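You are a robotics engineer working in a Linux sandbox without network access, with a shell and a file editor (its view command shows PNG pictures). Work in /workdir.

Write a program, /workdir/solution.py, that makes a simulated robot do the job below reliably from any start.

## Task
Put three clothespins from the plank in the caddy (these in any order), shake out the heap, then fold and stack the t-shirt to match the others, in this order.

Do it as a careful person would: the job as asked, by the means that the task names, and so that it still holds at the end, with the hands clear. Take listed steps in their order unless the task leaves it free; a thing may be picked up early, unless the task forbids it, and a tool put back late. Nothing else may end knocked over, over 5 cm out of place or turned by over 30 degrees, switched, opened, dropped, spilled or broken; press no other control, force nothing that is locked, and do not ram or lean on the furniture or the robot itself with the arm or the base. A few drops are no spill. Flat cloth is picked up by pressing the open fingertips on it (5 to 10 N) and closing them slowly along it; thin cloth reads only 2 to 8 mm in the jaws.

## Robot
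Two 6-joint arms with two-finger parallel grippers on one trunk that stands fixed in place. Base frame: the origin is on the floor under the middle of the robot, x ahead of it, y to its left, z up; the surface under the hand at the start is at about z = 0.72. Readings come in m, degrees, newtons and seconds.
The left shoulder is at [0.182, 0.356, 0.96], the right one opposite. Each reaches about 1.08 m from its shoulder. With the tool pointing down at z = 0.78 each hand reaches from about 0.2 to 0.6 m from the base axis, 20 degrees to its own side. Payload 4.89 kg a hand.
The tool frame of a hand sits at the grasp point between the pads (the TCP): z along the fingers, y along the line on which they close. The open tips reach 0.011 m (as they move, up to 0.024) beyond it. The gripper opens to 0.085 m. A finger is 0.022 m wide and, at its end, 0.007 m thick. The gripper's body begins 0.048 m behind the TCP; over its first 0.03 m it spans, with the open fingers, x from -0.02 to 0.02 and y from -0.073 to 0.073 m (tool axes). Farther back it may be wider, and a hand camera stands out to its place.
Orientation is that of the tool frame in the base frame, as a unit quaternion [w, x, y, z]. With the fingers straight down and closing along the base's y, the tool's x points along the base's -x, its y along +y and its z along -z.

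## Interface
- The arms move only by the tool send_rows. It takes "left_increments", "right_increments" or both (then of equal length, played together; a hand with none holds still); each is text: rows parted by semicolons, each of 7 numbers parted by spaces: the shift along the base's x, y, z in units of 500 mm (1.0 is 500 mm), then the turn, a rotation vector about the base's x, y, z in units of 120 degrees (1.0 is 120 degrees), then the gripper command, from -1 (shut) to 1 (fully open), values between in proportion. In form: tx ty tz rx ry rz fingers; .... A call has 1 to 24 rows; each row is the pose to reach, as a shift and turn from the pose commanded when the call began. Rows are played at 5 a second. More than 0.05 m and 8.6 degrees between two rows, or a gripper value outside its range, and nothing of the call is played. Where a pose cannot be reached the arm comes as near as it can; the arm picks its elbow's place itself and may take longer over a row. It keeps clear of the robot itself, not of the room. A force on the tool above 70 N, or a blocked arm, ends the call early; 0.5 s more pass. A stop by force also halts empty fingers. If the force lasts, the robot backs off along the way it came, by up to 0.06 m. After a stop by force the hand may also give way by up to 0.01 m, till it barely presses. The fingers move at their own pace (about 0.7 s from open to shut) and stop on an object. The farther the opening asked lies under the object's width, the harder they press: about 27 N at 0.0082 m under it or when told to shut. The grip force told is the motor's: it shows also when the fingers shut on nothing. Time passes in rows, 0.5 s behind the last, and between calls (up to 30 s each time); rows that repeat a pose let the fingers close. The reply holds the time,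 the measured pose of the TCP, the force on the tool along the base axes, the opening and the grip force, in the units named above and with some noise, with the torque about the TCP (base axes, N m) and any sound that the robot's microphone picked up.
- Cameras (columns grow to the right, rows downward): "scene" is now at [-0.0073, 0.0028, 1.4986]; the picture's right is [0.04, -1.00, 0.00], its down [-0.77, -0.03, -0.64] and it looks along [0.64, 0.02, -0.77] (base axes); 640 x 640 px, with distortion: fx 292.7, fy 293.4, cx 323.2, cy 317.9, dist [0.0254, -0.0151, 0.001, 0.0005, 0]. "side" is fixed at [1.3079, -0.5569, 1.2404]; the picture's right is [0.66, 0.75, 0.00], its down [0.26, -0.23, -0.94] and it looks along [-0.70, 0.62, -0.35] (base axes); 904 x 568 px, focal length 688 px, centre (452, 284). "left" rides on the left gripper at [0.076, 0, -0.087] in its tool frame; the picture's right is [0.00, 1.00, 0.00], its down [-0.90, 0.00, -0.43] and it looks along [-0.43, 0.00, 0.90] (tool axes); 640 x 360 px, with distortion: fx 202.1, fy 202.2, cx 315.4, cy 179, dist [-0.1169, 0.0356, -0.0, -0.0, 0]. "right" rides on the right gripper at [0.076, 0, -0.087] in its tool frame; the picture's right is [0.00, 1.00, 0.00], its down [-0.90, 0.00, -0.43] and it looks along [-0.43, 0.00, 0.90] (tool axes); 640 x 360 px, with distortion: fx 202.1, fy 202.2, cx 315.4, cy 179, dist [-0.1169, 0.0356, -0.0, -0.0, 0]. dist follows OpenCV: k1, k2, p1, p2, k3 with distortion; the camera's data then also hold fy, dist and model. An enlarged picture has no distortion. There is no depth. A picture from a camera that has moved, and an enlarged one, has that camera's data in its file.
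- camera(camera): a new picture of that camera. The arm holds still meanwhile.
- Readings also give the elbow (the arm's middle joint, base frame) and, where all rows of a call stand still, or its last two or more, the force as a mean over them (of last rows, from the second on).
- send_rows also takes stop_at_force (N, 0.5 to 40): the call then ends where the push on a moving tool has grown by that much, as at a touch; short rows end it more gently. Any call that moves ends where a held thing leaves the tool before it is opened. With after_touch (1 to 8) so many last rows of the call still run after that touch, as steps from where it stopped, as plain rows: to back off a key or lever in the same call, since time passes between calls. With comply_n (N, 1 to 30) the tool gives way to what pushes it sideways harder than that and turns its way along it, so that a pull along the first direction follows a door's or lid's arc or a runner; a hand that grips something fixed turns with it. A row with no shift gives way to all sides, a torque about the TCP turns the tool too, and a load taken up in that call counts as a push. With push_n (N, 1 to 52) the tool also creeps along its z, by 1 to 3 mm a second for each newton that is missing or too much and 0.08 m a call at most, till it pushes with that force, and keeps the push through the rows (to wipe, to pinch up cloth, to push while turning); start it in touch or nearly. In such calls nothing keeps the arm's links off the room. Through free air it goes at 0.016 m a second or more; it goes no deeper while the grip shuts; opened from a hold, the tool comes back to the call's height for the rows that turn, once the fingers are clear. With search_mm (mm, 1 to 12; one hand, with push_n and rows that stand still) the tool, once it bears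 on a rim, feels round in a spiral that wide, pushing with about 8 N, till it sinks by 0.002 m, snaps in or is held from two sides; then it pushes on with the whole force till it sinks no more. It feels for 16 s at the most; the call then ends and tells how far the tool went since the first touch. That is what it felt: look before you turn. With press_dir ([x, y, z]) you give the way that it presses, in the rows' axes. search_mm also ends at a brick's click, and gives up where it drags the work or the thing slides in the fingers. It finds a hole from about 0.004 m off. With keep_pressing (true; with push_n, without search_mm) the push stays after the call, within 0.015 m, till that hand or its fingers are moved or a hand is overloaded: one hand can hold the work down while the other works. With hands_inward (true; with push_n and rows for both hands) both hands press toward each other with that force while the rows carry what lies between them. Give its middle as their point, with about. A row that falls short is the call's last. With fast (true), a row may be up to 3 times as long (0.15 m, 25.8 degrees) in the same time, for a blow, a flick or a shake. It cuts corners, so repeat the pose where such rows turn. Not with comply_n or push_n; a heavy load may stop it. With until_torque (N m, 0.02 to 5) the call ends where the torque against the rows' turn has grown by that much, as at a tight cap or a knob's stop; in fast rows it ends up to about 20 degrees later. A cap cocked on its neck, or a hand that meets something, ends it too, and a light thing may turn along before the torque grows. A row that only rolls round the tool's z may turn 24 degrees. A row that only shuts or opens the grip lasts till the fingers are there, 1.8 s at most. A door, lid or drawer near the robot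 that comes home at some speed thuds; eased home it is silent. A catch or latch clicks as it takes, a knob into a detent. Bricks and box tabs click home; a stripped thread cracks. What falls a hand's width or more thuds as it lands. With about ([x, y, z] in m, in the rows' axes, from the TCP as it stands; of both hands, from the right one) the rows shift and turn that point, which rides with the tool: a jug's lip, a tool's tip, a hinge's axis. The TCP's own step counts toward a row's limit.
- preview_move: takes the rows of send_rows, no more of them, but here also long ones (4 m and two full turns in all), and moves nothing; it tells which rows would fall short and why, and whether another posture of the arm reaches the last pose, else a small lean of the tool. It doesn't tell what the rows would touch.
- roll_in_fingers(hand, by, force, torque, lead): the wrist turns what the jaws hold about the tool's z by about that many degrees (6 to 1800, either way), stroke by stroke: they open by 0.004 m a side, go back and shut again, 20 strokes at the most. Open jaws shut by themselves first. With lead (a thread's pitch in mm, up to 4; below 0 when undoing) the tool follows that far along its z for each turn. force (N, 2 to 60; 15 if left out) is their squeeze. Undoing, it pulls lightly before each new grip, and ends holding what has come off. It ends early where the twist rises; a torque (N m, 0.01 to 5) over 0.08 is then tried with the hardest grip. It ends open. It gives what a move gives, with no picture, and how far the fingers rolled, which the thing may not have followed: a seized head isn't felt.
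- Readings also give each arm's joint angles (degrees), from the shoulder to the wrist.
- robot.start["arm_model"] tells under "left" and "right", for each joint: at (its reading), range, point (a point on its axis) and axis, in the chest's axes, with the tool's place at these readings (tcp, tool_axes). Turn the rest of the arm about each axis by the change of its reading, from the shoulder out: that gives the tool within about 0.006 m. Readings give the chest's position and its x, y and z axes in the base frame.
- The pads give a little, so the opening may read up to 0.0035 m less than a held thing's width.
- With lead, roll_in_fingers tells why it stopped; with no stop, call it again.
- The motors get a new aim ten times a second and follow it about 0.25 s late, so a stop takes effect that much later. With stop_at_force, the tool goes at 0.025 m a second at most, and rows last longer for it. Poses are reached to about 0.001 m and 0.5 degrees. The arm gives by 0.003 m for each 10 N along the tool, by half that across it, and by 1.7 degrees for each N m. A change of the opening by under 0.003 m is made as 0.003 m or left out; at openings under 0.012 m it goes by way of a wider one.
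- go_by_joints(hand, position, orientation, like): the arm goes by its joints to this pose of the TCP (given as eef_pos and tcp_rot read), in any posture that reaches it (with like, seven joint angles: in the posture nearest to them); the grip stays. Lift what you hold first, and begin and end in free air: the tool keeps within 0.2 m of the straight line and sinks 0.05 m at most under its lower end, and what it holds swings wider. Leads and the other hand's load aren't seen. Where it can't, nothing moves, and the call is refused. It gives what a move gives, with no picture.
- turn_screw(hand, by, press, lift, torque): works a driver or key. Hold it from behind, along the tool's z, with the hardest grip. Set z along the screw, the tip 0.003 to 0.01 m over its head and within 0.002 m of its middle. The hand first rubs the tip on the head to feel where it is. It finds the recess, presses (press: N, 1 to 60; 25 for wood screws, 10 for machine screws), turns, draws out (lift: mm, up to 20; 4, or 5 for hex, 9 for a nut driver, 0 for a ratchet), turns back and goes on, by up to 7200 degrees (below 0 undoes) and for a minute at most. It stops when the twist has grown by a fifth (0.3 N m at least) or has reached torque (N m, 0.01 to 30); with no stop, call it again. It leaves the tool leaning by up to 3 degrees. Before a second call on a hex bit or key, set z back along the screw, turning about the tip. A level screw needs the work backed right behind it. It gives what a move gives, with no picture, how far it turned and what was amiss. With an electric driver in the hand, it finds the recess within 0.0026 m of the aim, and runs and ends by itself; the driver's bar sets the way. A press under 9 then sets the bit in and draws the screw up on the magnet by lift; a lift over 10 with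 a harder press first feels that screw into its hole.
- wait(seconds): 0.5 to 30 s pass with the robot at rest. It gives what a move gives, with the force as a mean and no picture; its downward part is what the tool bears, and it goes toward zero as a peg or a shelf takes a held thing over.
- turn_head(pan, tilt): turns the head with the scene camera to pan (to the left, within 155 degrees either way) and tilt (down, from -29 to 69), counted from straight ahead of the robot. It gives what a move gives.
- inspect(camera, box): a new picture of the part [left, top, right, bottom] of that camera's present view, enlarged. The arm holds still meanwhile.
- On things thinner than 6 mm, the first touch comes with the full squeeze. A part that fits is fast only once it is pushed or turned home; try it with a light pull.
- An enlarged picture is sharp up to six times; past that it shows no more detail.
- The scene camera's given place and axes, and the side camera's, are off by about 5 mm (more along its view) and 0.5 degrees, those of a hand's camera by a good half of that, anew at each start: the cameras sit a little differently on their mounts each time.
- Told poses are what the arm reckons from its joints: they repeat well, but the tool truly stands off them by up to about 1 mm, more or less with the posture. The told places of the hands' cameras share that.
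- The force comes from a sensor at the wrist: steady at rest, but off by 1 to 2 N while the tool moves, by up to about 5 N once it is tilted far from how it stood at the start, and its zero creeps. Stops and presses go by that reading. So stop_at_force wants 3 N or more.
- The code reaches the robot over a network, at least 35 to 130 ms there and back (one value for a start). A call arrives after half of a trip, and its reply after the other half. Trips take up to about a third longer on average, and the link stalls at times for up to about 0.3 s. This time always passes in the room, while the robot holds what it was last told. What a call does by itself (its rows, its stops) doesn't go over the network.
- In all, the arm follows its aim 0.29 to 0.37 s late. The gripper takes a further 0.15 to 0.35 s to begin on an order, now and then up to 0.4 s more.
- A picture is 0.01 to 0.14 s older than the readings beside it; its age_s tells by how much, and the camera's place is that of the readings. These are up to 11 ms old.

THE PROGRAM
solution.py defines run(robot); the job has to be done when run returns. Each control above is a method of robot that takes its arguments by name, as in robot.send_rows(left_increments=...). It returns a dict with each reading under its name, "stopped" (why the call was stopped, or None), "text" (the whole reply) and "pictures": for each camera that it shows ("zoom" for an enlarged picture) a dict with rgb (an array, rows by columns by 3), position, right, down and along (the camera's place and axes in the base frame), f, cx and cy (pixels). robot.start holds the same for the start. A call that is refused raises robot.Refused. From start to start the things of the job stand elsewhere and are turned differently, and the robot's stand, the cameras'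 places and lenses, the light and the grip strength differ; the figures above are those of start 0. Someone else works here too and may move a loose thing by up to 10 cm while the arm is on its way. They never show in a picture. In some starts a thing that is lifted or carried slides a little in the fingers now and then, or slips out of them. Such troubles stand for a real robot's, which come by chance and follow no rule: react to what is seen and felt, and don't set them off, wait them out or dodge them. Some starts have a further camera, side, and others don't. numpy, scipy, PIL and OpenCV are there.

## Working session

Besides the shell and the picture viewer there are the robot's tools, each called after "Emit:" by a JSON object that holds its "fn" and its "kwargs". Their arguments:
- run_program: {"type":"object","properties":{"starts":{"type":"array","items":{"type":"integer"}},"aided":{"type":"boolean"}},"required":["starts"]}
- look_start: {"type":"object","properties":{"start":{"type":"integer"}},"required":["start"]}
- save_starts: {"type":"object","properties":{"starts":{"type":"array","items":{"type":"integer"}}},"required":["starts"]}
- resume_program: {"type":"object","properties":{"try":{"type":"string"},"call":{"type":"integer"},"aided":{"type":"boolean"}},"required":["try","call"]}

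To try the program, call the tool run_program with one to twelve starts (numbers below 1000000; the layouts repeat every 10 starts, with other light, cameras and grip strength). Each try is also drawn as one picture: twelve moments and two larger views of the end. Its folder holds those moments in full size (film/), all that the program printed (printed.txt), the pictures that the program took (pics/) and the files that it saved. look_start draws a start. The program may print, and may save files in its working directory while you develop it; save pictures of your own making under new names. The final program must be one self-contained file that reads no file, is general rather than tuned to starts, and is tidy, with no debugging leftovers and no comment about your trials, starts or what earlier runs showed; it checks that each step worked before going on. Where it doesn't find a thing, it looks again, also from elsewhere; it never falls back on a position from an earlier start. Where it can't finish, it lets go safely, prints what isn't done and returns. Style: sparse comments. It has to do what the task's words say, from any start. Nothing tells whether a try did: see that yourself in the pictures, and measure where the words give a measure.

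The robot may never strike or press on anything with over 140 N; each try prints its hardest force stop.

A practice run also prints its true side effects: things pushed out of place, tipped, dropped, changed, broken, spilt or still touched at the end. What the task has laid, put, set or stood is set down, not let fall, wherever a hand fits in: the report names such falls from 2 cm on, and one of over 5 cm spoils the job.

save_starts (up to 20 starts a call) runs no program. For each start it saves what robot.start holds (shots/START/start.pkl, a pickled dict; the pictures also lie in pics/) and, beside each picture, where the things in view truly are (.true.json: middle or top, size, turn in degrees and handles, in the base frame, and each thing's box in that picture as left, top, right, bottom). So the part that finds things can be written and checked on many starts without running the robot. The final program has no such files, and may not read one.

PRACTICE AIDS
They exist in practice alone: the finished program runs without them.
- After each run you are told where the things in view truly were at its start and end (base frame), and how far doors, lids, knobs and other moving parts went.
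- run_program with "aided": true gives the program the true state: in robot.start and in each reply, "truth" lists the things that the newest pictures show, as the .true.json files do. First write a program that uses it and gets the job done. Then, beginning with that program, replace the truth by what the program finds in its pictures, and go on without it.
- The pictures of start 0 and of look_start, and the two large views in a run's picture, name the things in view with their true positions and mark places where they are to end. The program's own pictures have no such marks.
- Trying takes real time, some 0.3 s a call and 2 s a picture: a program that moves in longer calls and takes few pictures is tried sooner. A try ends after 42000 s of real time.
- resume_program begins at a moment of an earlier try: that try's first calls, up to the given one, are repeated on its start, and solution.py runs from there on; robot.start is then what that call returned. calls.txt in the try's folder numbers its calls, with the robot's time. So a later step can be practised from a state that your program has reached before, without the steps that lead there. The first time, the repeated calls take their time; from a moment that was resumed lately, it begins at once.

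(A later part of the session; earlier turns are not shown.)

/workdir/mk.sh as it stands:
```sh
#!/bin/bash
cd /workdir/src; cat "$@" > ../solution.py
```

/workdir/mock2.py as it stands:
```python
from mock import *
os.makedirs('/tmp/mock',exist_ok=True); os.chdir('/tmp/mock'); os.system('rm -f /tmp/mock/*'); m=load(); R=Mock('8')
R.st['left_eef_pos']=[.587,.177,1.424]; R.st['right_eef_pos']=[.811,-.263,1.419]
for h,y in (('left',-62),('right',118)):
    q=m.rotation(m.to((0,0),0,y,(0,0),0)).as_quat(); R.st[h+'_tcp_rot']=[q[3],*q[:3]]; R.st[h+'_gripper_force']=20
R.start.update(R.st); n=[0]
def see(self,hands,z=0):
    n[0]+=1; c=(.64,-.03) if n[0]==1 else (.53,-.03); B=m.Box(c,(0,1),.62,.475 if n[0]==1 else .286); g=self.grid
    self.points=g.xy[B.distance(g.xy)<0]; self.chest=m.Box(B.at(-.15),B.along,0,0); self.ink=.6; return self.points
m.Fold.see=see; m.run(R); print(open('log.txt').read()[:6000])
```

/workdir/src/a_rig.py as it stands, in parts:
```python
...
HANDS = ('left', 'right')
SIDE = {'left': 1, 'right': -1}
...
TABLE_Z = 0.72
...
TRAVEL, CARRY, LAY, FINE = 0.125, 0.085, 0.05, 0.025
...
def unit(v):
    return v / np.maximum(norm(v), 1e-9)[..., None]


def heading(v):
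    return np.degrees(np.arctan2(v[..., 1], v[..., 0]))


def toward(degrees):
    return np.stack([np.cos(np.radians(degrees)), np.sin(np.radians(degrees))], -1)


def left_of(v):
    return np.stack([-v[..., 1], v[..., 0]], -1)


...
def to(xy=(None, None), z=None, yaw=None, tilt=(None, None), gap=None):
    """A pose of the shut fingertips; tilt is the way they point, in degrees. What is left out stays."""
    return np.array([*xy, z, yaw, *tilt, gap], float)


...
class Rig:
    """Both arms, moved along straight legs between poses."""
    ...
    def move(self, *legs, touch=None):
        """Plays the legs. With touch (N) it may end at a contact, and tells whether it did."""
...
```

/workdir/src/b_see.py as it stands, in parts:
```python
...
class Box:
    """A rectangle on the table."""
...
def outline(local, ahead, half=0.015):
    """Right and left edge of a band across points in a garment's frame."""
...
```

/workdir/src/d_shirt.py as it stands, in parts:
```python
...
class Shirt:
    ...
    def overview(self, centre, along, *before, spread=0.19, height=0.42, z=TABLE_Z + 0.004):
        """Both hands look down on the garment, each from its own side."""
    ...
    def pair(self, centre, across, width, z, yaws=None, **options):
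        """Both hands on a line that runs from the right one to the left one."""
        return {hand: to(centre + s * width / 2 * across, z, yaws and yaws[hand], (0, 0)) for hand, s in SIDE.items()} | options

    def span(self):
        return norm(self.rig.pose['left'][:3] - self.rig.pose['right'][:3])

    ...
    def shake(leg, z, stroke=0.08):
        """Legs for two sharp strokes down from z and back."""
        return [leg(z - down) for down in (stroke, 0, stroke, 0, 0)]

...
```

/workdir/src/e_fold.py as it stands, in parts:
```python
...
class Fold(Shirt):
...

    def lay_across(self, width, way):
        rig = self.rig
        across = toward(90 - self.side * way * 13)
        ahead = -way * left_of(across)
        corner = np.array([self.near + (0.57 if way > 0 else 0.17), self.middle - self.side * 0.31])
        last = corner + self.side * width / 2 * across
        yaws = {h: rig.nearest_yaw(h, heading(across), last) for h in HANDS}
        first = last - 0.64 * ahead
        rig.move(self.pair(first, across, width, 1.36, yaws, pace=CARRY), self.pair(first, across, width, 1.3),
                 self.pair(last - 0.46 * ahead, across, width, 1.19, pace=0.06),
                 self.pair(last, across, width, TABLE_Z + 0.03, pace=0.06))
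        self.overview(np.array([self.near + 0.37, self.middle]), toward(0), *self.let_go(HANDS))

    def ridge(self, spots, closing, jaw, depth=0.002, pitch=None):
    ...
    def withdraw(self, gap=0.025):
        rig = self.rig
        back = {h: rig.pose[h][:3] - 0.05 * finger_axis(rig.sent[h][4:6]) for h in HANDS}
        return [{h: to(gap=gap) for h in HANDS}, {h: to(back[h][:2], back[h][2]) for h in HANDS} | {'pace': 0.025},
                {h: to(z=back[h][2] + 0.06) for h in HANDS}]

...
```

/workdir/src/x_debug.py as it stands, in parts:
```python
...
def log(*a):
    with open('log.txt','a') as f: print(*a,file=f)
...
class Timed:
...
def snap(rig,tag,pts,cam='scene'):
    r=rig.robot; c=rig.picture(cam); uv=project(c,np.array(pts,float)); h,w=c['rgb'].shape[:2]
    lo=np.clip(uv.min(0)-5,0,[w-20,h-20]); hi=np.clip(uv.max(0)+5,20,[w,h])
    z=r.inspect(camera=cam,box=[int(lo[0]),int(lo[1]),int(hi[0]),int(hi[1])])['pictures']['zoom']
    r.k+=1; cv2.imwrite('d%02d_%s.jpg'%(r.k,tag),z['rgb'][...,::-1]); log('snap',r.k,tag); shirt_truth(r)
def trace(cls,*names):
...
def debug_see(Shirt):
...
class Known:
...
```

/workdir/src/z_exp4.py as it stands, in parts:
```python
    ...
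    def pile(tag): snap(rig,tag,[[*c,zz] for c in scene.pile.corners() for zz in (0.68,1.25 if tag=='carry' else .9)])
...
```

View /workdir/v/m.jpg

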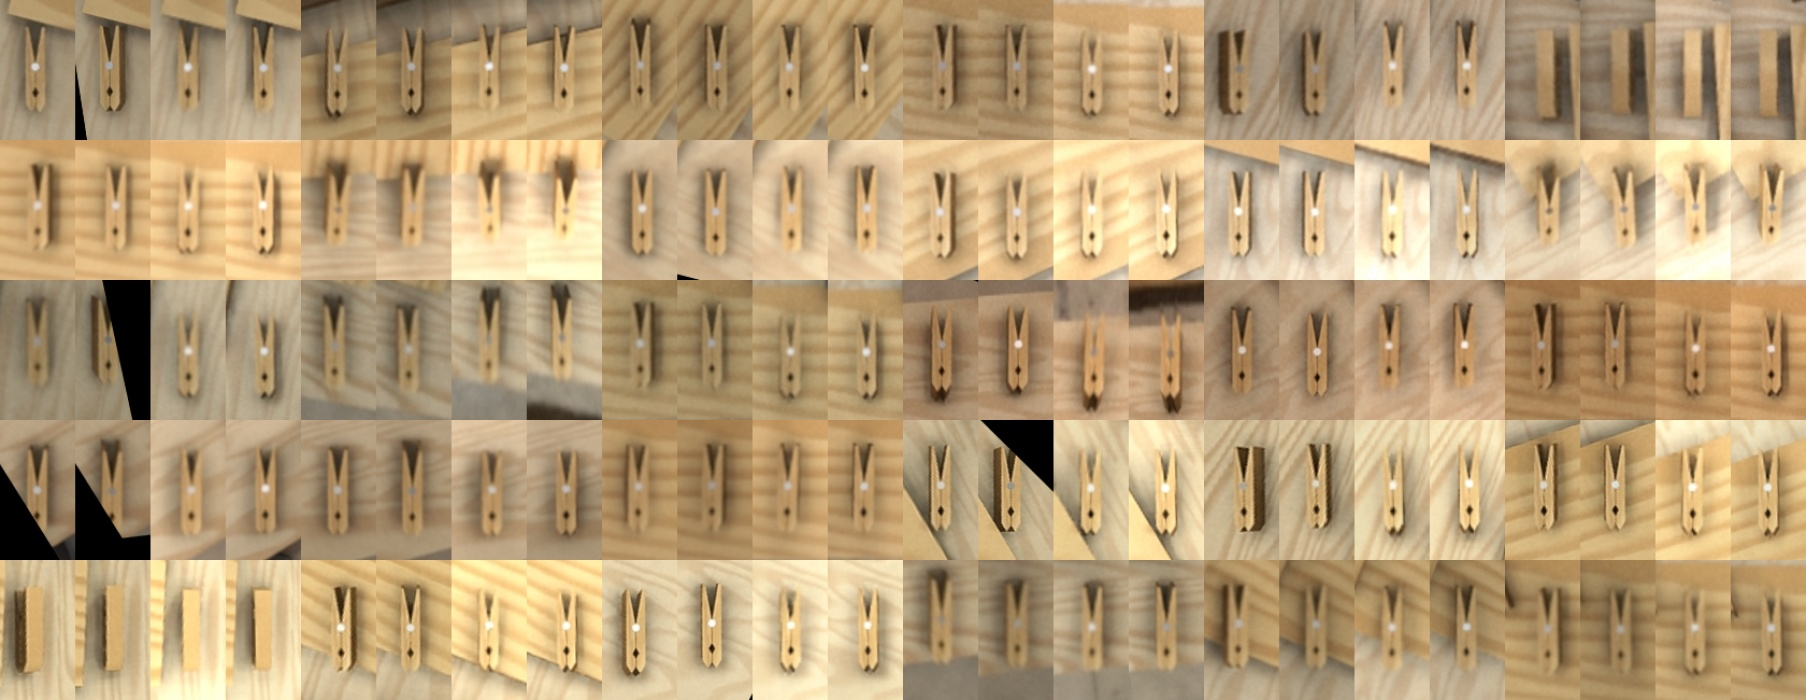

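```bash
cd /workdir; cat > src/z_exp10.py <<'E'
class Fold2(Fold):
    def take_fold_line(self, way, jaw=0.06):
        f = self.chest
        s = np.sign(left_of(f.along)[0] * way)
        local = f.local(self.points)
        top = local[np.abs(local[:, 1] - s * 0.131) < 0.012, 0].min(); hem = local[np.abs(local[:, 1] - s * 0.146) < 0.012, 0].max()
        ends = [f.at(hem - 0.016, s * 0.146), f.at(top + 0.018, s * 0.131)]
        across = unit(ends[0] - ends[1])
        log('ends', ends)
        return self.ridge(dict(zip(HANDS, ends)), {h: heading(across) - 90 - 90 * k for h, k in SIDE.items()}, jaw)

    def drape(self, way, x=0.53, more=0.06):
        rig = self.rig
        across, ahead = np.array([0.0, 1.0]), np.array([way, 0.0])
        width = self.span(); half={'left':0.146,'right':0.131}
        yaws = {h: -90 * k for h, k in SIDE.items()}
        centre = np.array([x, self.middle])
        def at(u, z, ku=0, kz=0, **options):
            return {h: to(centre + (u+ku*half[h]) * ahead + s*width/2*across, TABLE_Z + z+kz*half[h], yaws[h], (0,0)) for h,s in SIDE.items()} | options
        rig.move({h: to(z=TABLE_Z + 0.06) for h in HANDS} | {'pace': 0.03}, at(0.16, 0.66, pace=CARRY),
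                 *self.shake(lambda z: at(0.16, z), 0.66, 0.06))
        width += more
        last = at(-0.008, 0.022, 1, pace=0.035)
        for h in HANDS:
            last[h][4:6] = -25 * ahead
        rig.move(at(0.16, 0.66, rows=2), at(0.16, 0.66), at(0.16, 0.56), at(0.063, 0.05, -1, 2, pace=LAY), at(-0.027, 0.02, -1, 2, pace=0.035), at(0.003, 0.015, -1, 2),
                 last, {h: to() for h in HANDS})
        self.overview(centre, toward(0), *self.withdraw(), z=TABLE_Z + 0.01)

    def take_cross_line(self, jaw=0.065):
        f = self.chest
        local = f.local(self.points)
        ahead = local[np.abs(local[:, 1]) < 0.1, 0].min() + 0.372
        sides = outline(local, ahead)
        log('sides', sides, [outline(local, a) for a in (-0.08, 0.05, 0.3, 0.4)])
        spots = {'left': f.at(ahead, sides.mean() + 0.08), 'right': f.at(ahead, sides.mean() - 0.08)}
        return self.ridge(spots, {h: heading(f.along) - 90 for h in HANDS}, jaw, pitch={'left': 20, 'right': -28})

    def put(self, pile, top, more=0.012):
        rig = self.rig
        width, across = self.span() + more, left_of(pile.along)
        yaws = {h: heading(pile.along) - 90 for h in HANDS}
        def at(u, z, **options):
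            leg = self.pair(pile.at(u), across, width, top + z, yaws, **options)
            leg['left'][4:6] = -20 * across; leg['right'][4:6] = 48 * across
            return leg
        rig.move({h: to(z=TABLE_Z + 0.06) for h in HANDS} | {'pace': 0.03}, {h: to(z=TABLE_Z + 0.42) for h in HANDS} | {'pace': LAY},
                 at(-0.186, 0.42, pace=LAY, rows=8), at(-0.186, 0.42, rows=2))
        self.peek('turned')
        last = at(0.17, 0.025, pace=0.035)
        for h in HANDS:
            last[h][4:6] -= 20 * pile.along
        rig.move(at(-0.186, 0.36, pace=0.035), last, {h: to() for h in HANDS})
        self.overview(pile.centre, toward(0), *self.withdraw(0.035), z=top + 0.015, height=0.33)

def run(robot):
    k=8; robot=Timed(robot); rig=Rig(robot); scene=Known(k); S=Fold2(rig,scene)
    debug_see(Fold); trace(Fold2,'lay_across','ridge','drape','put')
    def zone(tag,z=1.4): snap(rig,tag,[[x,y,zz] for x in (S.near+.03,.9) for y in (S.middle-.36,S.middle+.36) for zz in (TABLE_Z,z)])
    def peek(tag):
        z=max(rig.pose['left'][2],.8)
        zone(tag,z)
        snap(rig,tag+'_s',[[x,y,zz] for x in (S.near+.03,.8) for y in (S.middle-.33,S.middle+.33) for zz in (TABLE_Z,z)],'side')
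    S.peek=peek
    try:
        S.lay_across(S.span(),1)
        S.take_fold_line(1)
        S.drape(1)
        for i in range(3): rig.move({h:to() for h in HANDS}|{'rows':5})
        S.take_cross_line()
        S.put(Box((.6,0),(1,0),.372,.286),TABLE_Z); rig.pose['left'][2]=.8; peek('done')
    except Trouble as e:
        log('TROUBLE',e); print(e); zone('trouble')
    print(robot.t)
E
./mk.sh a_rig.py b_see.py d_shirt.py e_fold.py x_debug.py z_exp10.py; python3 mock2.py | cut -c1-200 | head -30
```

```text
  call 1  {'reach left': (array([0.56, 0.17, 1.42]), np.float64(0.817)), 'reach right': (array([ 0.77, -0.27,  1.42]), np.float64(0.875))}
45.20000000000001
> lay_across 0.4937620884596144 1 
  [1 send w0 t0.0+5.3] rows 23 l [0.88  0.278 0.774] F[0. 0. 0.] g0.0040/20 r [ 0.986 -0.204  0.773] F[0. 0. 0.] g0.0040/20
  [2 send w0 t5.3+2.1] rows 7 l [0.68  0.158 1.164] F[0. 0. 0.] g0.0850/20 r [ 0.68  -0.222  1.164] F[0. 0. 0.] g0.0850/20
see 1 ('left', 'right') area 0.294 ink 0.60000
   truth {'centre': [0.693, -0.237, 0.764], 'corners': [[0.625, -0.308, 0.782], [0.778, -0.315, 0.723], [0.769, -0.095, 0.727], [0.616, -0.131, 0.722]], 'top_z': 0.864, 'own_corners': [[0.788, -0.236,
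ends [array([0.786, 0.262]), array([ 0.771, -0.322])]
> ridge {'left': array([0.786, 0.262]), 'right': array([ 0.771, -0.322])} {'left': np.float64(-91.47131467952453), 'right': np.float64(88.52868532047547)} 0.06 
  [3 send w0 t7.4+3.3] rows 13 l [0.786 0.262 0.743] F[0. 0. 0.] g0.0040/20 r [ 0.771 -0.322  0.743] F[0. 0. 0.] g0.0040/20
< ridge True
> drape 1 
  [4 send w0 t10.7+3.9] rows 16 l [0.683 0.26  1.403] F[0. 0. 0.] g0.0040/20 r [ 0.683 -0.324  1.403] F[0. 0. 0.] g0.0040/20
  [5 send w0 t14.6+5.5] rows 24 l [0.605 0.29  0.836] F[0. 0. 0.] g0.0040/20 r [ 0.598 -0.354  0.828] F[0. 0. 0.] g0.0040/20
  [6 send w0 t20.1+1.5] rows 4 l [0.678 0.29  0.764] F[0. 0. 0.] g0.0040/20 r [ 0.663 -0.354  0.764] F[0. 0. 0.] g0.0040/20
  [7 send w0 t21.6+2.1] rows 7 l [0.53  0.158 1.164] F[0. 0. 0.] g0.0850/20 r [ 0.53  -0.222  1.164] F[0. 0. 0.] g0.0850/20
see 2 ('left', 'right') area 0.179 ink 0.60000
   truth {'centre': [0.693, -0.237, 0.764], 'corners': [[0.625, -0.308, 0.782], [0.778, -0.315, 0.723], [0.769, -0.095, 0.727], [0.616, -0.131, 0.722]], 'top_z': 0.864, 'own_corners': [[0.788, -0.236,
  [8 send w0 t23.7+1.7] rows 5 l [0.53  0.158 1.164] F[0. 0. 0.] g0.0850/20 r [ 0.53  -0.222  1.164] F[0. 0. 0.] g0.0850/20
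  [9 send w0 t25.4+1.7] rows 5 l [0.53  0.158 1.164] F[0. 0. 0.] g0.0850/20 r [ 0.53  -0.222  1.164] F[0. 0. 0.] g0.0850/20
  [10 send w0 t27.1+1.7] rows 5 l [0.53  0.158 1.164] F[0. 0. 0.] g0.0850/20 r [ 0.53  -0.222  1.164] F[0. 0. 0.] g0.0850/20
sides [-0.143  0.144] [array([-0.143,  0.144]), array([-0.143,  0.144]), array([-0.143,  0.144]), array([-0.143,  0.144])]
> ridge {'left': array([0.45 , 0.032]), 'right': array([0.61 , 0.032])} {'left': np.float64(0.0), 'right': np.float64(0.0)} 0.065 {'pitch': {'left': 20, 'right': -28}}
  [11 send w0 t28.8+3.9] rows 16 l [0.441 0.032 0.745] F[0. 0. 0.] g0.0040/20 r [0.621 0.032 0.745] F[0. 0. 0.] g0.0040/20
< ridge True
> put 0.72 
  [12 send w0 t32.7+4.7] rows 20 l [0.414 0.094 1.163] F[0. 0. 0.] g0.0040/20 r [ 0.414 -0.104  1.156] F[0. 0. 0.] g0.0040/20
  [13 came w0 t37.4+0.0] 
  [14 insp w0 t37.4+0.0] 
snap 3 turned
```

```bash
cd /workdir; ls; ls src runs; wc -l src/*; cat src/z_exp10.py
```

```text
__pycache__
ld.py
lib.py
mk.sh
mock.py
mock2.py
mont.py
old
oldbase.py
orth.py
pics
runs
shots
solution.py
src
start0
v
runs:
002_start0
003_start0
004_start0
004_start1
004_start3
004_start7
005_start0
005_start1
005_start2
005_start3
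005_start4
005_start5
005_start6
005_start7
005_start8
005_start9
006_start0
006_start3
006_start7
006_start8
006_start9
007_start1
007_start9
008_start8
009_start1
009_start9
010_start8
011_start8
012_start1
012_start9
013_start0
013_start1
013_start13
013_start16
013_start2
013_start3
013_start4
013_start5
013_start6
013_start7
013_start8
013_start9

src:
a_rig.py
b_see.py
d_shirt.py
e_fold.py
x_debug.py
z_exp10.py
z_exp4.py
z_exp5.py
z_exp6.py
z_exp7.py
z_exp8.py
z_exp9.py
  196 src/a_rig.py
  161 src/b_see.py
  415 src/d_shirt.py
  102 src/e_fold.py
   76 src/x_debug.py
   74 src/z_exp10.py
   35 src/z_exp4.py
   27 src/z_exp5.py
   17 src/z_exp6.py
   44 src/z_exp7.py
   16 src/z_exp8.py
   27 src/z_exp9.py
 1190 total
class Fold2(Fold):
    def take_fold_line(self, way, jaw=0.06):
        f = self.chest
        s = np.sign(left_of(f.along)[0] * way)
        local = f.local(self.points)
        top = local[np.abs(local[:, 1] - s * 0.131) < 0.012, 0].min(); hem = local[np.abs(local[:, 1] - s * 0.146) < 0.012, 0].max()
        ends = [f.at(hem - 0.016, s * 0.146), f.at(top + 0.018, s * 0.131)]
        across = unit(ends[0] - ends[1])
        log('ends', ends)
        return self.ridge(dict(zip(HANDS, ends)), {h: heading(across) - 90 - 90 * k for h, k in SIDE.items()}, jaw)

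    def drape(self, way, x=0.53, more=0.06):
        rig = self.rig
        across, ahead = np.array([0.0, 1.0]), np.array([way, 0.0])
        width = self.span(); half={'left':0.146,'right':0.131}
        yaws = {h: -90 * k for h, k in SIDE.items()}
        centre = np.array([x, self.middle])
        def at(u, z, ku=0, kz=0, **options):
            return {h: to(centre + (u+ku*half[h]) * ahead + s*width/2*across, TABLE_Z + z+kz*half[h], yaws[h], (0,0)) for h,s in SIDE.items()} | options
        rig.move({h: to(z=TABLE_Z + 0.06) for h in HANDS} | {'pace': 0.03}, at(0.16, 0.66, pace=CARRY),
                 *self.shake(lambda z: at(0.16, z), 0.66, 0.06))
        width += more
        last = at(-0.008, 0.022, 1, pace=0.035)
        for h in HANDS:
            last[h][4:6] = -25 * ahead
        rig.move(at(0.16, 0.66, rows=2), at(0.16, 0.66), at(0.16, 0.56), at(0.063, 0.05, -1, 2, pace=LAY), at(-0.027, 0.02, -1, 2, pace=0.035), at(0.003, 0.015, -1, 2),
                 last, {h: to() for h in HANDS})
        self.overview(centre, toward(0), *self.withdraw(), z=TABLE_Z + 0.01)

    def take_cross_line(self, jaw=0.065):
        f = self.chest
        local = f.local(self.points)
        ahead = local[np.abs(local[:, 1]) < 0.1, 0].min() + 0.372
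        sides = outline(local, ahead)
        log('sides', sides, [outline(local, a) for a in (-0.08, 0.05, 0.3, 0.4)])
        spots = {'left': f.at(ahead, sides.mean() + 0.08), 'right': f.at(ahead, sides.mean() - 0.08)}
        return self.ridge(spots, {h: heading(f.along) - 90 for h in HANDS}, jaw, pitch={'left': 20, 'right': -28})

    def put(self, pile, top, more=0.012):
        rig = self.rig
        width, across = self.span() + more, left_of(pile.along)
        yaws = {h: heading(pile.along) - 90 for h in HANDS}
        def at(u, z, **options):
            leg = self.pair(pile.at(u), across, width, top + z, yaws, **options)
            leg['left'][4:6] = -20 * across; leg['right'][4:6] = 48 * across
            return leg
        rig.move({h: to(z=TABLE_Z + 0.06) for h in HANDS} | {'pace': 0.03}, {h: to(z=TABLE_Z + 0.42) for h in HANDS} | {'pace': LAY},
                 at(-0.186, 0.42, pace=LAY, rows=8), at(-0.186, 0.42, rows=2))
        self.peek('turned')
        last = at(0.17, 0.025, pace=0.035)
        for h in HANDS:
            last[h][4:6] -= 20 * pile.along
        rig.move(at(-0.186, 0.36, pace=0.035), last, {h: to() for h in HANDS})
        self.overview(pile.centre, toward(0), *self.withdraw(0.035), z=top + 0.015, height=0.33)

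def run(robot):
    k=8; robot=Timed(robot); rig=Rig(robot); scene=Known(k); S=Fold2(rig,scene)
    debug_see(Fold); trace(Fold2,'lay_across','ridge','drape','put')
    def zone(tag,z=1.4): snap(rig,tag,[[x,y,zz] for x in (S.near+.03,.9) for y in (S.middle-.36,S.middle+.36) for zz in (TABLE_Z,z)])
    def peek(tag):
        z=max(rig.pose['left'][2],.8)
        zone(tag,z)
        snap(rig,tag+'_s',[[x,y,zz] for x in (S.near+.03,.8) for y in (S.middle-.33,S.middle+.33) for zz in (TABLE_Z,z)],'side')
    S.peek=peek
    try:
        S.lay_across(S.span(),1)
        S.take_fold_line(1)
        S.drape(1)
        for i in range(3): rig.move({h:to() for h in HANDS}|{'rows':5})
        S.take_cross_line()
        S.put(Box((.6,0),(1,0),.372,.286),TABLE_Z); rig.pose['left'][2]=.8; peek('done')
    except Trouble as e:
        log('TROUBLE',e); print(e); zone('trouble')
    print(robot.t)
```

```bash
cd /workdir; cat src/a_rig.py src/b_see.py
```

```text
"""Clothespins into the caddy; then the t-shirt is shaken out, folded and put on its pile."""
import cv2
import numpy as np
from scipy.spatial.transform import Rotation

HANDS = ('left', 'right')
SIDE = {'left': 1, 'right': -1}
OTHER = {'left': 'right', 'right': 'left'}
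AXIS = {hand: np.array([0.06, 0.42 * SIDE[hand]]) for hand in HANDS}
SHOULDER_Z = 0.96
TABLE_Z = 0.72
TIP = 0.024
OPEN = 0.085
DOWN = Rotation.from_matrix(np.diag([-1.0, 1.0, -1.0]))
TRAVEL, CARRY, LAY, FINE = 0.125, 0.085, 0.05, 0.025


class Trouble(Exception):
    """A step did not work."""


def norm(v):
    return np.linalg.norm(v, axis=-1)


def unit(v):
    return v / np.maximum(norm(v), 1e-9)[..., None]


def heading(v):
    return np.degrees(np.arctan2(v[..., 1], v[..., 0]))


def toward(degrees):
    return np.stack([np.cos(np.radians(degrees)), np.sin(np.radians(degrees))], -1)


def left_of(v):
    return np.stack([-v[..., 1], v[..., 0]], -1)


def wrap(degrees, period=360):
    return (degrees + period / 2) % period - period / 2


def to(xy=(None, None), z=None, yaw=None, tilt=(None, None), gap=None):
    """A pose of the shut fingertips; tilt is the way they point, in degrees. What is left out stays."""
    return np.array([*xy, z, yaw, *tilt, gap], float)


def finger_axis(tilt):
    angle = np.radians(norm(tilt))[..., None]
    return np.concatenate([unit(tilt) * np.sin(angle), -np.cos(angle)], -1)


def rotation(pose):
    lean = Rotation.from_rotvec([pose[5], -pose[4], 0], degrees=True)
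    return lean * Rotation.from_euler('z', pose[3], degrees=True) * DOWN


def tcp(pose):
    return pose[:3] - TIP * finger_axis(pose[4:6])


def arm_plane(hand, xy):
    offset = xy - AXIS[hand]
    return toward(heading(offset) + SIDE[hand] * np.degrees(np.arcsin(0.134 / np.maximum(norm(offset), 0.135))))


def stretch(hand, tip, tilt):
    """Distance from shoulder to wrist; the arm spans 0.13 to 0.817 m."""
    axis = finger_axis(tilt)
    centre = tip - (0.242 + TIP) * axis
    ahead = arm_plane(hand, centre[..., :2])
    across = np.concatenate([left_of(ahead), 0 * ahead[..., :1]], -1)
    wrist = centre - 0.1 * unit(np.cross(axis, across))
    out = ((wrist[..., :2] - AXIS[hand]) * ahead).sum(-1)
    return np.hypot(out, wrist[..., 2] - SHOULDER_Z) * np.sign(out + 0.05)


def strain(span):
    return 1500 * np.maximum(span - 0.79, 0) + 20000 * np.maximum(span - 0.811, 0) + 6000 * np.maximum(0.17 - span, 0)


def within_reach(hand, poses):
    """Tilts each pose outward or inward as far as the arm needs to get there."""
    extra = np.arange(-45.0, 140)
    tilts = poses[:, None, 4:6] + extra[:, None] * arm_plane(hand, poses[:, None, :2])
    best = (np.abs(extra) + strain(stretch(hand, poses[:, None, :3], tilts))).argmin(1)
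    poses = poses.copy()
    poses[:, 4:6] = tilts[np.arange(len(poses)), best]
    return poses


def grip_pose(hand, xy, z, yaws, penalties, pitches=(0, 10, 20, 27, 34, -10, -20, -27, -34, -42)):
    """The best of the given yaws, pitched only so that both fingertips stay level; with its cost."""
    yaw, pitch = (a.ravel() for a in np.meshgrid(yaws, pitches, indexing='ij'))
    tilt = toward(yaw) * pitch[:, None]
    tip = np.stack([0 * yaw + xy[0], 0 * yaw + xy[1], z + 0.011 * np.abs(np.sin(np.radians(pitch)))], -1)
    twist = np.abs(yaw - heading(xy - AXIS[hand]))
    cost = np.repeat(penalties, len(pitches)) + np.abs(pitch) + strain(stretch(hand, tip, tilt))
    cost += 10 * np.maximum(twist - 140, 0)
    best = cost.argmin()
    return to(xy, tip[best, 2], yaw[best], tilt[best]), cost[best]


class Rig:
    """Both arms, moved along straight legs between poses."""

    def __init__(self, robot):
        self.robot = robot
        self.read = robot.start
        self.sent = {hand: self.measured(hand) for hand in HANDS}
        self.pose = {hand: pose.copy() for hand, pose in self.sent.items()}

    def measured(self, hand):
        w, x, y, z = self.read[hand + '_tcp_rot']
        turn = Rotation.from_quat([x, y, z, w])
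        axis = turn.apply([0, 0, 1.0])
        tip = np.array(self.read[hand + '_eef_pos']) + TIP * axis
        tilt = unit(axis[:2]) * np.degrees(np.arccos(np.clip(-axis[2], -1, 1)))
        yaw = (Rotation.from_rotvec([tilt[1], -tilt[0], 0], degrees=True).inv() * turn * DOWN).as_rotvec(degrees=True)[2]
        radial = heading(tip[:2] - AXIS[hand])
        gap = 0 if self.read[hand + '_gripper_force'] > 1.5 else self.gap(hand)
        return to(tip[:2], tip[2], radial + wrap(yaw - radial), tilt, gap)

    def gap(self, hand):
        return self.read[hand + '_finger_gap']

    def force(self, hand):
        return np.array(self.read[hand + '_force'], float)

    def holds(self, hand):
        return self.pose[hand][6] == 0 and self.gap(hand) > 0.0012

    def picture(self, camera):
        return self.robot.camera(camera=camera)['pictures'][camera]

    def rows(self, legs):
        """Each leg gives poses by hand, and may give its 'pace' (m a row) or its least number of 'rows'."""
        now, last, rows = dict(self.pose), dict(self.sent), []
        for leg in legs:
            aim = {h: np.where(np.isnan(leg[h]), now[h], leg[h]) if h in leg else now[h] for h in HANDS}
            count = leg.get('rows', 1)
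            for h in HANDS:
                change = aim[h] - now[h]
                count = max(count, norm(change[:3]) / leg.get('pace', TRAVEL), (abs(change[3]) + norm(change[4:6])) / 22)
            share = np.linspace(0, 1, int(np.ceil(count - 1e-6)) + 1)[1:, None]
            path = {h: within_reach(h, now[h] + share * (aim[h] - now[h])) if h in leg
                    else np.tile(last[h], (len(share), 1)) for h in HANDS}
            for i in range(len(share)):
                parts = int(np.ceil(max(max((rotation(path[h][i]) * rotation(last[h]).inv()).magnitude() / 0.41,
                                            norm(tcp(path[h][i]) - tcp(last[h])) / 0.14, 1) for h in HANDS)))
                for part in range(1, parts + 1):
                    between = {h: last[h] + part / parts * (path[h][i] - last[h]) for h in HANDS}
                    rows.append({h: np.append(between[h][:6], aim[h][6]) for h in HANDS})
                last = rows[-1]
            now = aim
        return rows, now

    def move(self, *legs, touch=None):
        """Plays the legs. With touch (N) it may end at a contact, and tells whether it did."""
        hands = [h for h in HANDS if any(h in leg for leg in legs)]
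        rows, self.pose = self.rows(legs)
        options = {'stop_at_force': touch} if touch else {'fast': True}
        for first in range(0, len(rows), 24):
            batch = rows[first:first + 24]
            text = {h + '_increments': '; '.join(self.row_text(self.sent[h], row[h]) for row in batch) for h in hands}
            self.read = self.robot.send_rows(**text, **options)
            self.sent = dict(batch[-1])
            stopped = self.read['stopped']
            for h in hands:
                found = np.append(self.measured(h)[:6], self.sent[h][6])
                if stopped or norm(found[:3] - self.sent[h][:3]) > 0.02:
                    self.sent[h] = found
                if stopped:
                    self.pose[h] = found.copy()
            if stopped:
                if touch and 'left the tool' not in stopped:
                    return True
                raise Trouble(stopped)
        return False

    @staticmethod
    def row_text(start, pose):
        turn = (rotation(pose) * rotation(start).inv()).as_rotvec(degrees=True)
        values = [*(tcp(pose) - tcp(start)) / 0.5, *turn / 120, np.clip(2 * pose[6] / OPEN - 1, -1, 1)]
        return ' '.join('%.5f' % value for value in values)

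    def nearest_yaw(self, hand, yaw, xy):
        """Of a yaw and its opposite, the one that is quicker to turn to and that the wrist allows at xy."""
        options = wrap(yaw, 180) + np.array([-180, 0, 180])
        twist = np.abs(options - heading(xy - AXIS[hand]))
        return options[(np.abs(options - self.pose[hand][3]) + 20 * np.maximum(twist - 115, 0)).argmin()]


PRINT_LENGTH = 0.205


def project(picture, points):
    offset = points - np.array(picture['position'])
    depth = np.maximum(offset @ np.array(picture['along']), 1e-3)
    x, y = offset @ np.array(picture['right']) / depth, offset @ np.array(picture['down']) / depth
    if picture.get('dist') is not None:
        k1, k2, p1, p2, k3 = picture['dist']
        r2 = np.minimum(x * x + y * y, 6)
        scale = 1 + r2 * (k1 + r2 * (k2 + r2 * k3))
        x, y = x * scale + 2 * p1 * x * y + p2 * (r2 + 2 * x * x), y * scale + p1 * (r2 + 2 * y * y) + 2 * p2 * x * y
    return np.stack([picture['f'] * x + picture['cx'], picture.get('fy', picture['f']) * y + picture['cy']], -1)


def sample(picture, points):
    """The picture's colours at a grid of points; black outside it."""
    pixels = np.clip(project(picture, points), -9, 9999).astype(np.float32)
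    return cv2.remap(picture['rgb'], pixels[..., 0], pixels[..., 1], cv2.INTER_LINEAR).astype(np.float32)


def redness(colours):
    return np.log((colours[..., 0] + 4) / (colours[..., 1] + 4))


def disc(size):
    return cv2.getStructuringElement(cv2.MORPH_ELLIPSE, (size, size))


def opened(mask, size):
    return cv2.morphologyEx(mask.astype(np.uint8), cv2.MORPH_OPEN, disc(size)) > 0


def blobs(mask, least):
    """Connected parts of at least so many cells, the largest first."""
    count, labels, stats, _ = cv2.connectedComponentsWithStats(mask.astype(np.uint8))
    order = sorted(range(1, count), key=lambda i: -stats[i, cv2.CC_STAT_AREA])
    return [labels == i for i in order if stats[i, cv2.CC_STAT_AREA] >= least]


class Box:
    """A rectangle on the table."""

    def __init__(self, centre, along, length, width):
        self.centre, self.along, self.length, self.width = np.array(centre, float), np.array(along, float), length, width

    def local(self, points):
        offset = points - self.centre
        return np.stack([offset @ self.along, offset @ left_of(self.along)], -1)

    def at(self, ahead, aside=0.0):
        return self.centre + ahead * self.along + aside * left_of(self.along)

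    def distance(self, points):
        """Below zero inside."""
        beyond = np.abs(self.local(points)) - [self.length / 2, self.width / 2]
        return norm(np.maximum(beyond, 0)) + np.minimum(beyond.max(-1), 0)

    def corners(self):
        return np.array([self.at(a * self.length / 2, b * self.width / 2) for a, b in ((1, 1), (1, -1), (-1, -1), (-1, 1))])


class Grid:
    """Cells over a box, for looking at pictures from straight above."""

    def __init__(self, box, cell, margin=0.0):
        self.cell = cell
        ahead, aside = (np.arange(-size / 2 - margin, size / 2 + margin, cell) for size in (box.length, box.width))
        self.xy = box.at(ahead[:, None, None], aside[None, :, None])

    def warp(self, picture, z):
        return sample(picture, np.dstack([self.xy, np.full(self.xy.shape[:2], z)]))


def cloth_mask(colours):
    colours = cv2.GaussianBlur(colours, (0, 0), 0.8)
    red, lit = redness(colours), colours[..., 0] > 45
    if lit.sum() < 50:
        return lit
    return opened(lit & (red > np.percentile(red[lit], 25) + 0.29), 3)


def print_area(colours, mask, cell):
    """Area of lettering on the cloth: darker and less red than around it, as shadows in folds are not."""
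    colours = cv2.GaussianBlur(colours, (0, 0), 0.7)
    inner = cv2.erode(cv2.morphologyEx(mask.astype(np.uint8), cv2.MORPH_CLOSE, disc(9)), disc(int(0.04 / cell) | 1)) > 0
    size = int(0.09 / cell) | 1
    around = cv2.medianBlur(np.clip(colours, 0, 255).astype(np.uint8), size).astype(np.float32)
    ink = (colours[..., 0] < 0.86 * around[..., 0]) & (redness(colours) < redness(around) - 0.025)
    return (ink & inner).sum() * cell ** 2


def ink_of(colours, mask, cell):
    """How much darker than around it the cloth is where it is also less red, as lettering is and shadows are not."""
    colours = cv2.GaussianBlur(colours, (0, 0), 0.7)
    inner = cv2.erode(cv2.morphologyEx(mask.astype(np.uint8), cv2.MORPH_CLOSE, disc(int(0.035 / cell) | 1)), disc(5)) > 0
    around = cv2.medianBlur(np.clip(colours, 0, 255).astype(np.uint8), int(0.09 / cell) | 1).astype(np.float32)
    dark = 1 - colours[..., 0] / (around[..., 0] + 1)
    return np.clip(dark, 0, 0.3) * (inner & (dark > 0.1) & (redness(colours) < redness(around) - 0.02))


def find_print(ink, grid, body):
    """The frame of the line of lettering, pointing to the side of the garment's middle; and how clear it is."""
    points, weights = grid.xy[ink > 0], ink[ink > 0] * grid.cell ** 2 / 0.3
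    best, frame = 0, None
    for angle in np.arange(0, 180, 3.0) if len(points) > 20 else []:
        axes = Box(points.mean(0), toward(angle), 0, 0)
        cells = np.clip(np.round(axes.local(points) / 0.004).astype(int) + 150, 0, 299)
        image = np.zeros((300, 300), np.float32)
        np.add.at(image, tuple(cells.T), weights)
        band = cv2.boxFilter(image, -1, (int(PRINT_LENGTH / 0.004) | 1, 7), normalize=False)
        _, score, _, (column, row) = cv2.minMaxLoc(band - 0.5 * (np.roll(band, 7, 0) + np.roll(band, -7, 0)))
        if score > best:
            best, frame = score, Box(axes.at((row - 150) * 0.004, (column - 150) * 0.004), axes.along, 0.036, PRINT_LENGTH + 0.03)
    if frame is None:
        return None, 0
    for _ in range(2):
        inside = frame.distance(points) < 0
        ahead, aside = frame.local(points[inside]).T
        slope, offset = np.polyfit(aside, ahead, 1, w=np.sqrt(weights[inside]))
        middle = np.percentile(aside, [2, 98]).mean()
        frame.centre, frame.along = frame.at(offset + slope * middle, middle), unit(frame.at(1, -slope) - frame.centre)
    frame.along = frame.along * np.sign(frame.local(body)[0])
    return frame, best / (0.028 * PRINT_LENGTH)


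def tip_of(points, score):
    """The point with the highest score, and the way from it into the cloth."""
    tip = points[np.argsort(score)[-6:]].mean(0)
    return tip, unit(points[norm(points - tip) < 0.07].mean(0) - tip)


def outline(local, ahead, half=0.015):
    """Right and left edge of a band across points in a garment's frame."""
    aside = local[np.abs(local[:, 0] - ahead) < half, 1]
    if len(aside) < 20:
        raise Trouble('the shirt is not where its outline should be')
    low, high = np.percentile(aside, [1, 99])
    return np.array([low, high]) + (high - low) * np.array([-0.01, 0.01])


def find_hem(points, width):
    """Best fit of a square end of this width, with its body away from the robot: its frame and score."""
    cell, depth = 0.006, 0.3
    ahead, aside = np.meshgrid(np.arange(-0.05, depth, cell), np.arange(-width / 2 - 0.05, width / 2 + 0.05, cell), indexing='ij')
    inward = np.minimum(ahead, width / 2 - np.abs(aside))
    inside, outside = (inward > 0.008) & (inward < 0.045), inward < -0.008
    template = (inside / inside.sum() - outside / outside.sum()).astype(np.float32)
    best = (-1, None)
    for angle in np.arange(-105, 106, 2.5):
        frame = Box(points.mean(0), toward(angle), 0, 0)
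        cells = np.clip(np.round(frame.local(points) / cell).astype(int) + 100, 0, 199)
        image = np.zeros((200, 200), np.float32)
        image[cells[:, 0], cells[:, 1]] = 1
        _, score, _, (column, row) = cv2.minMaxLoc(cv2.matchTemplate(image, template, cv2.TM_CCORR))
        if score > best[0]:
            middle = frame.at((row - 100) * cell - ahead[0, 0], (column - 100) * cell - aside[0, 0])
            best = (score, Box(middle, frame.along, 0, width))
    return best[1], best[0]
```

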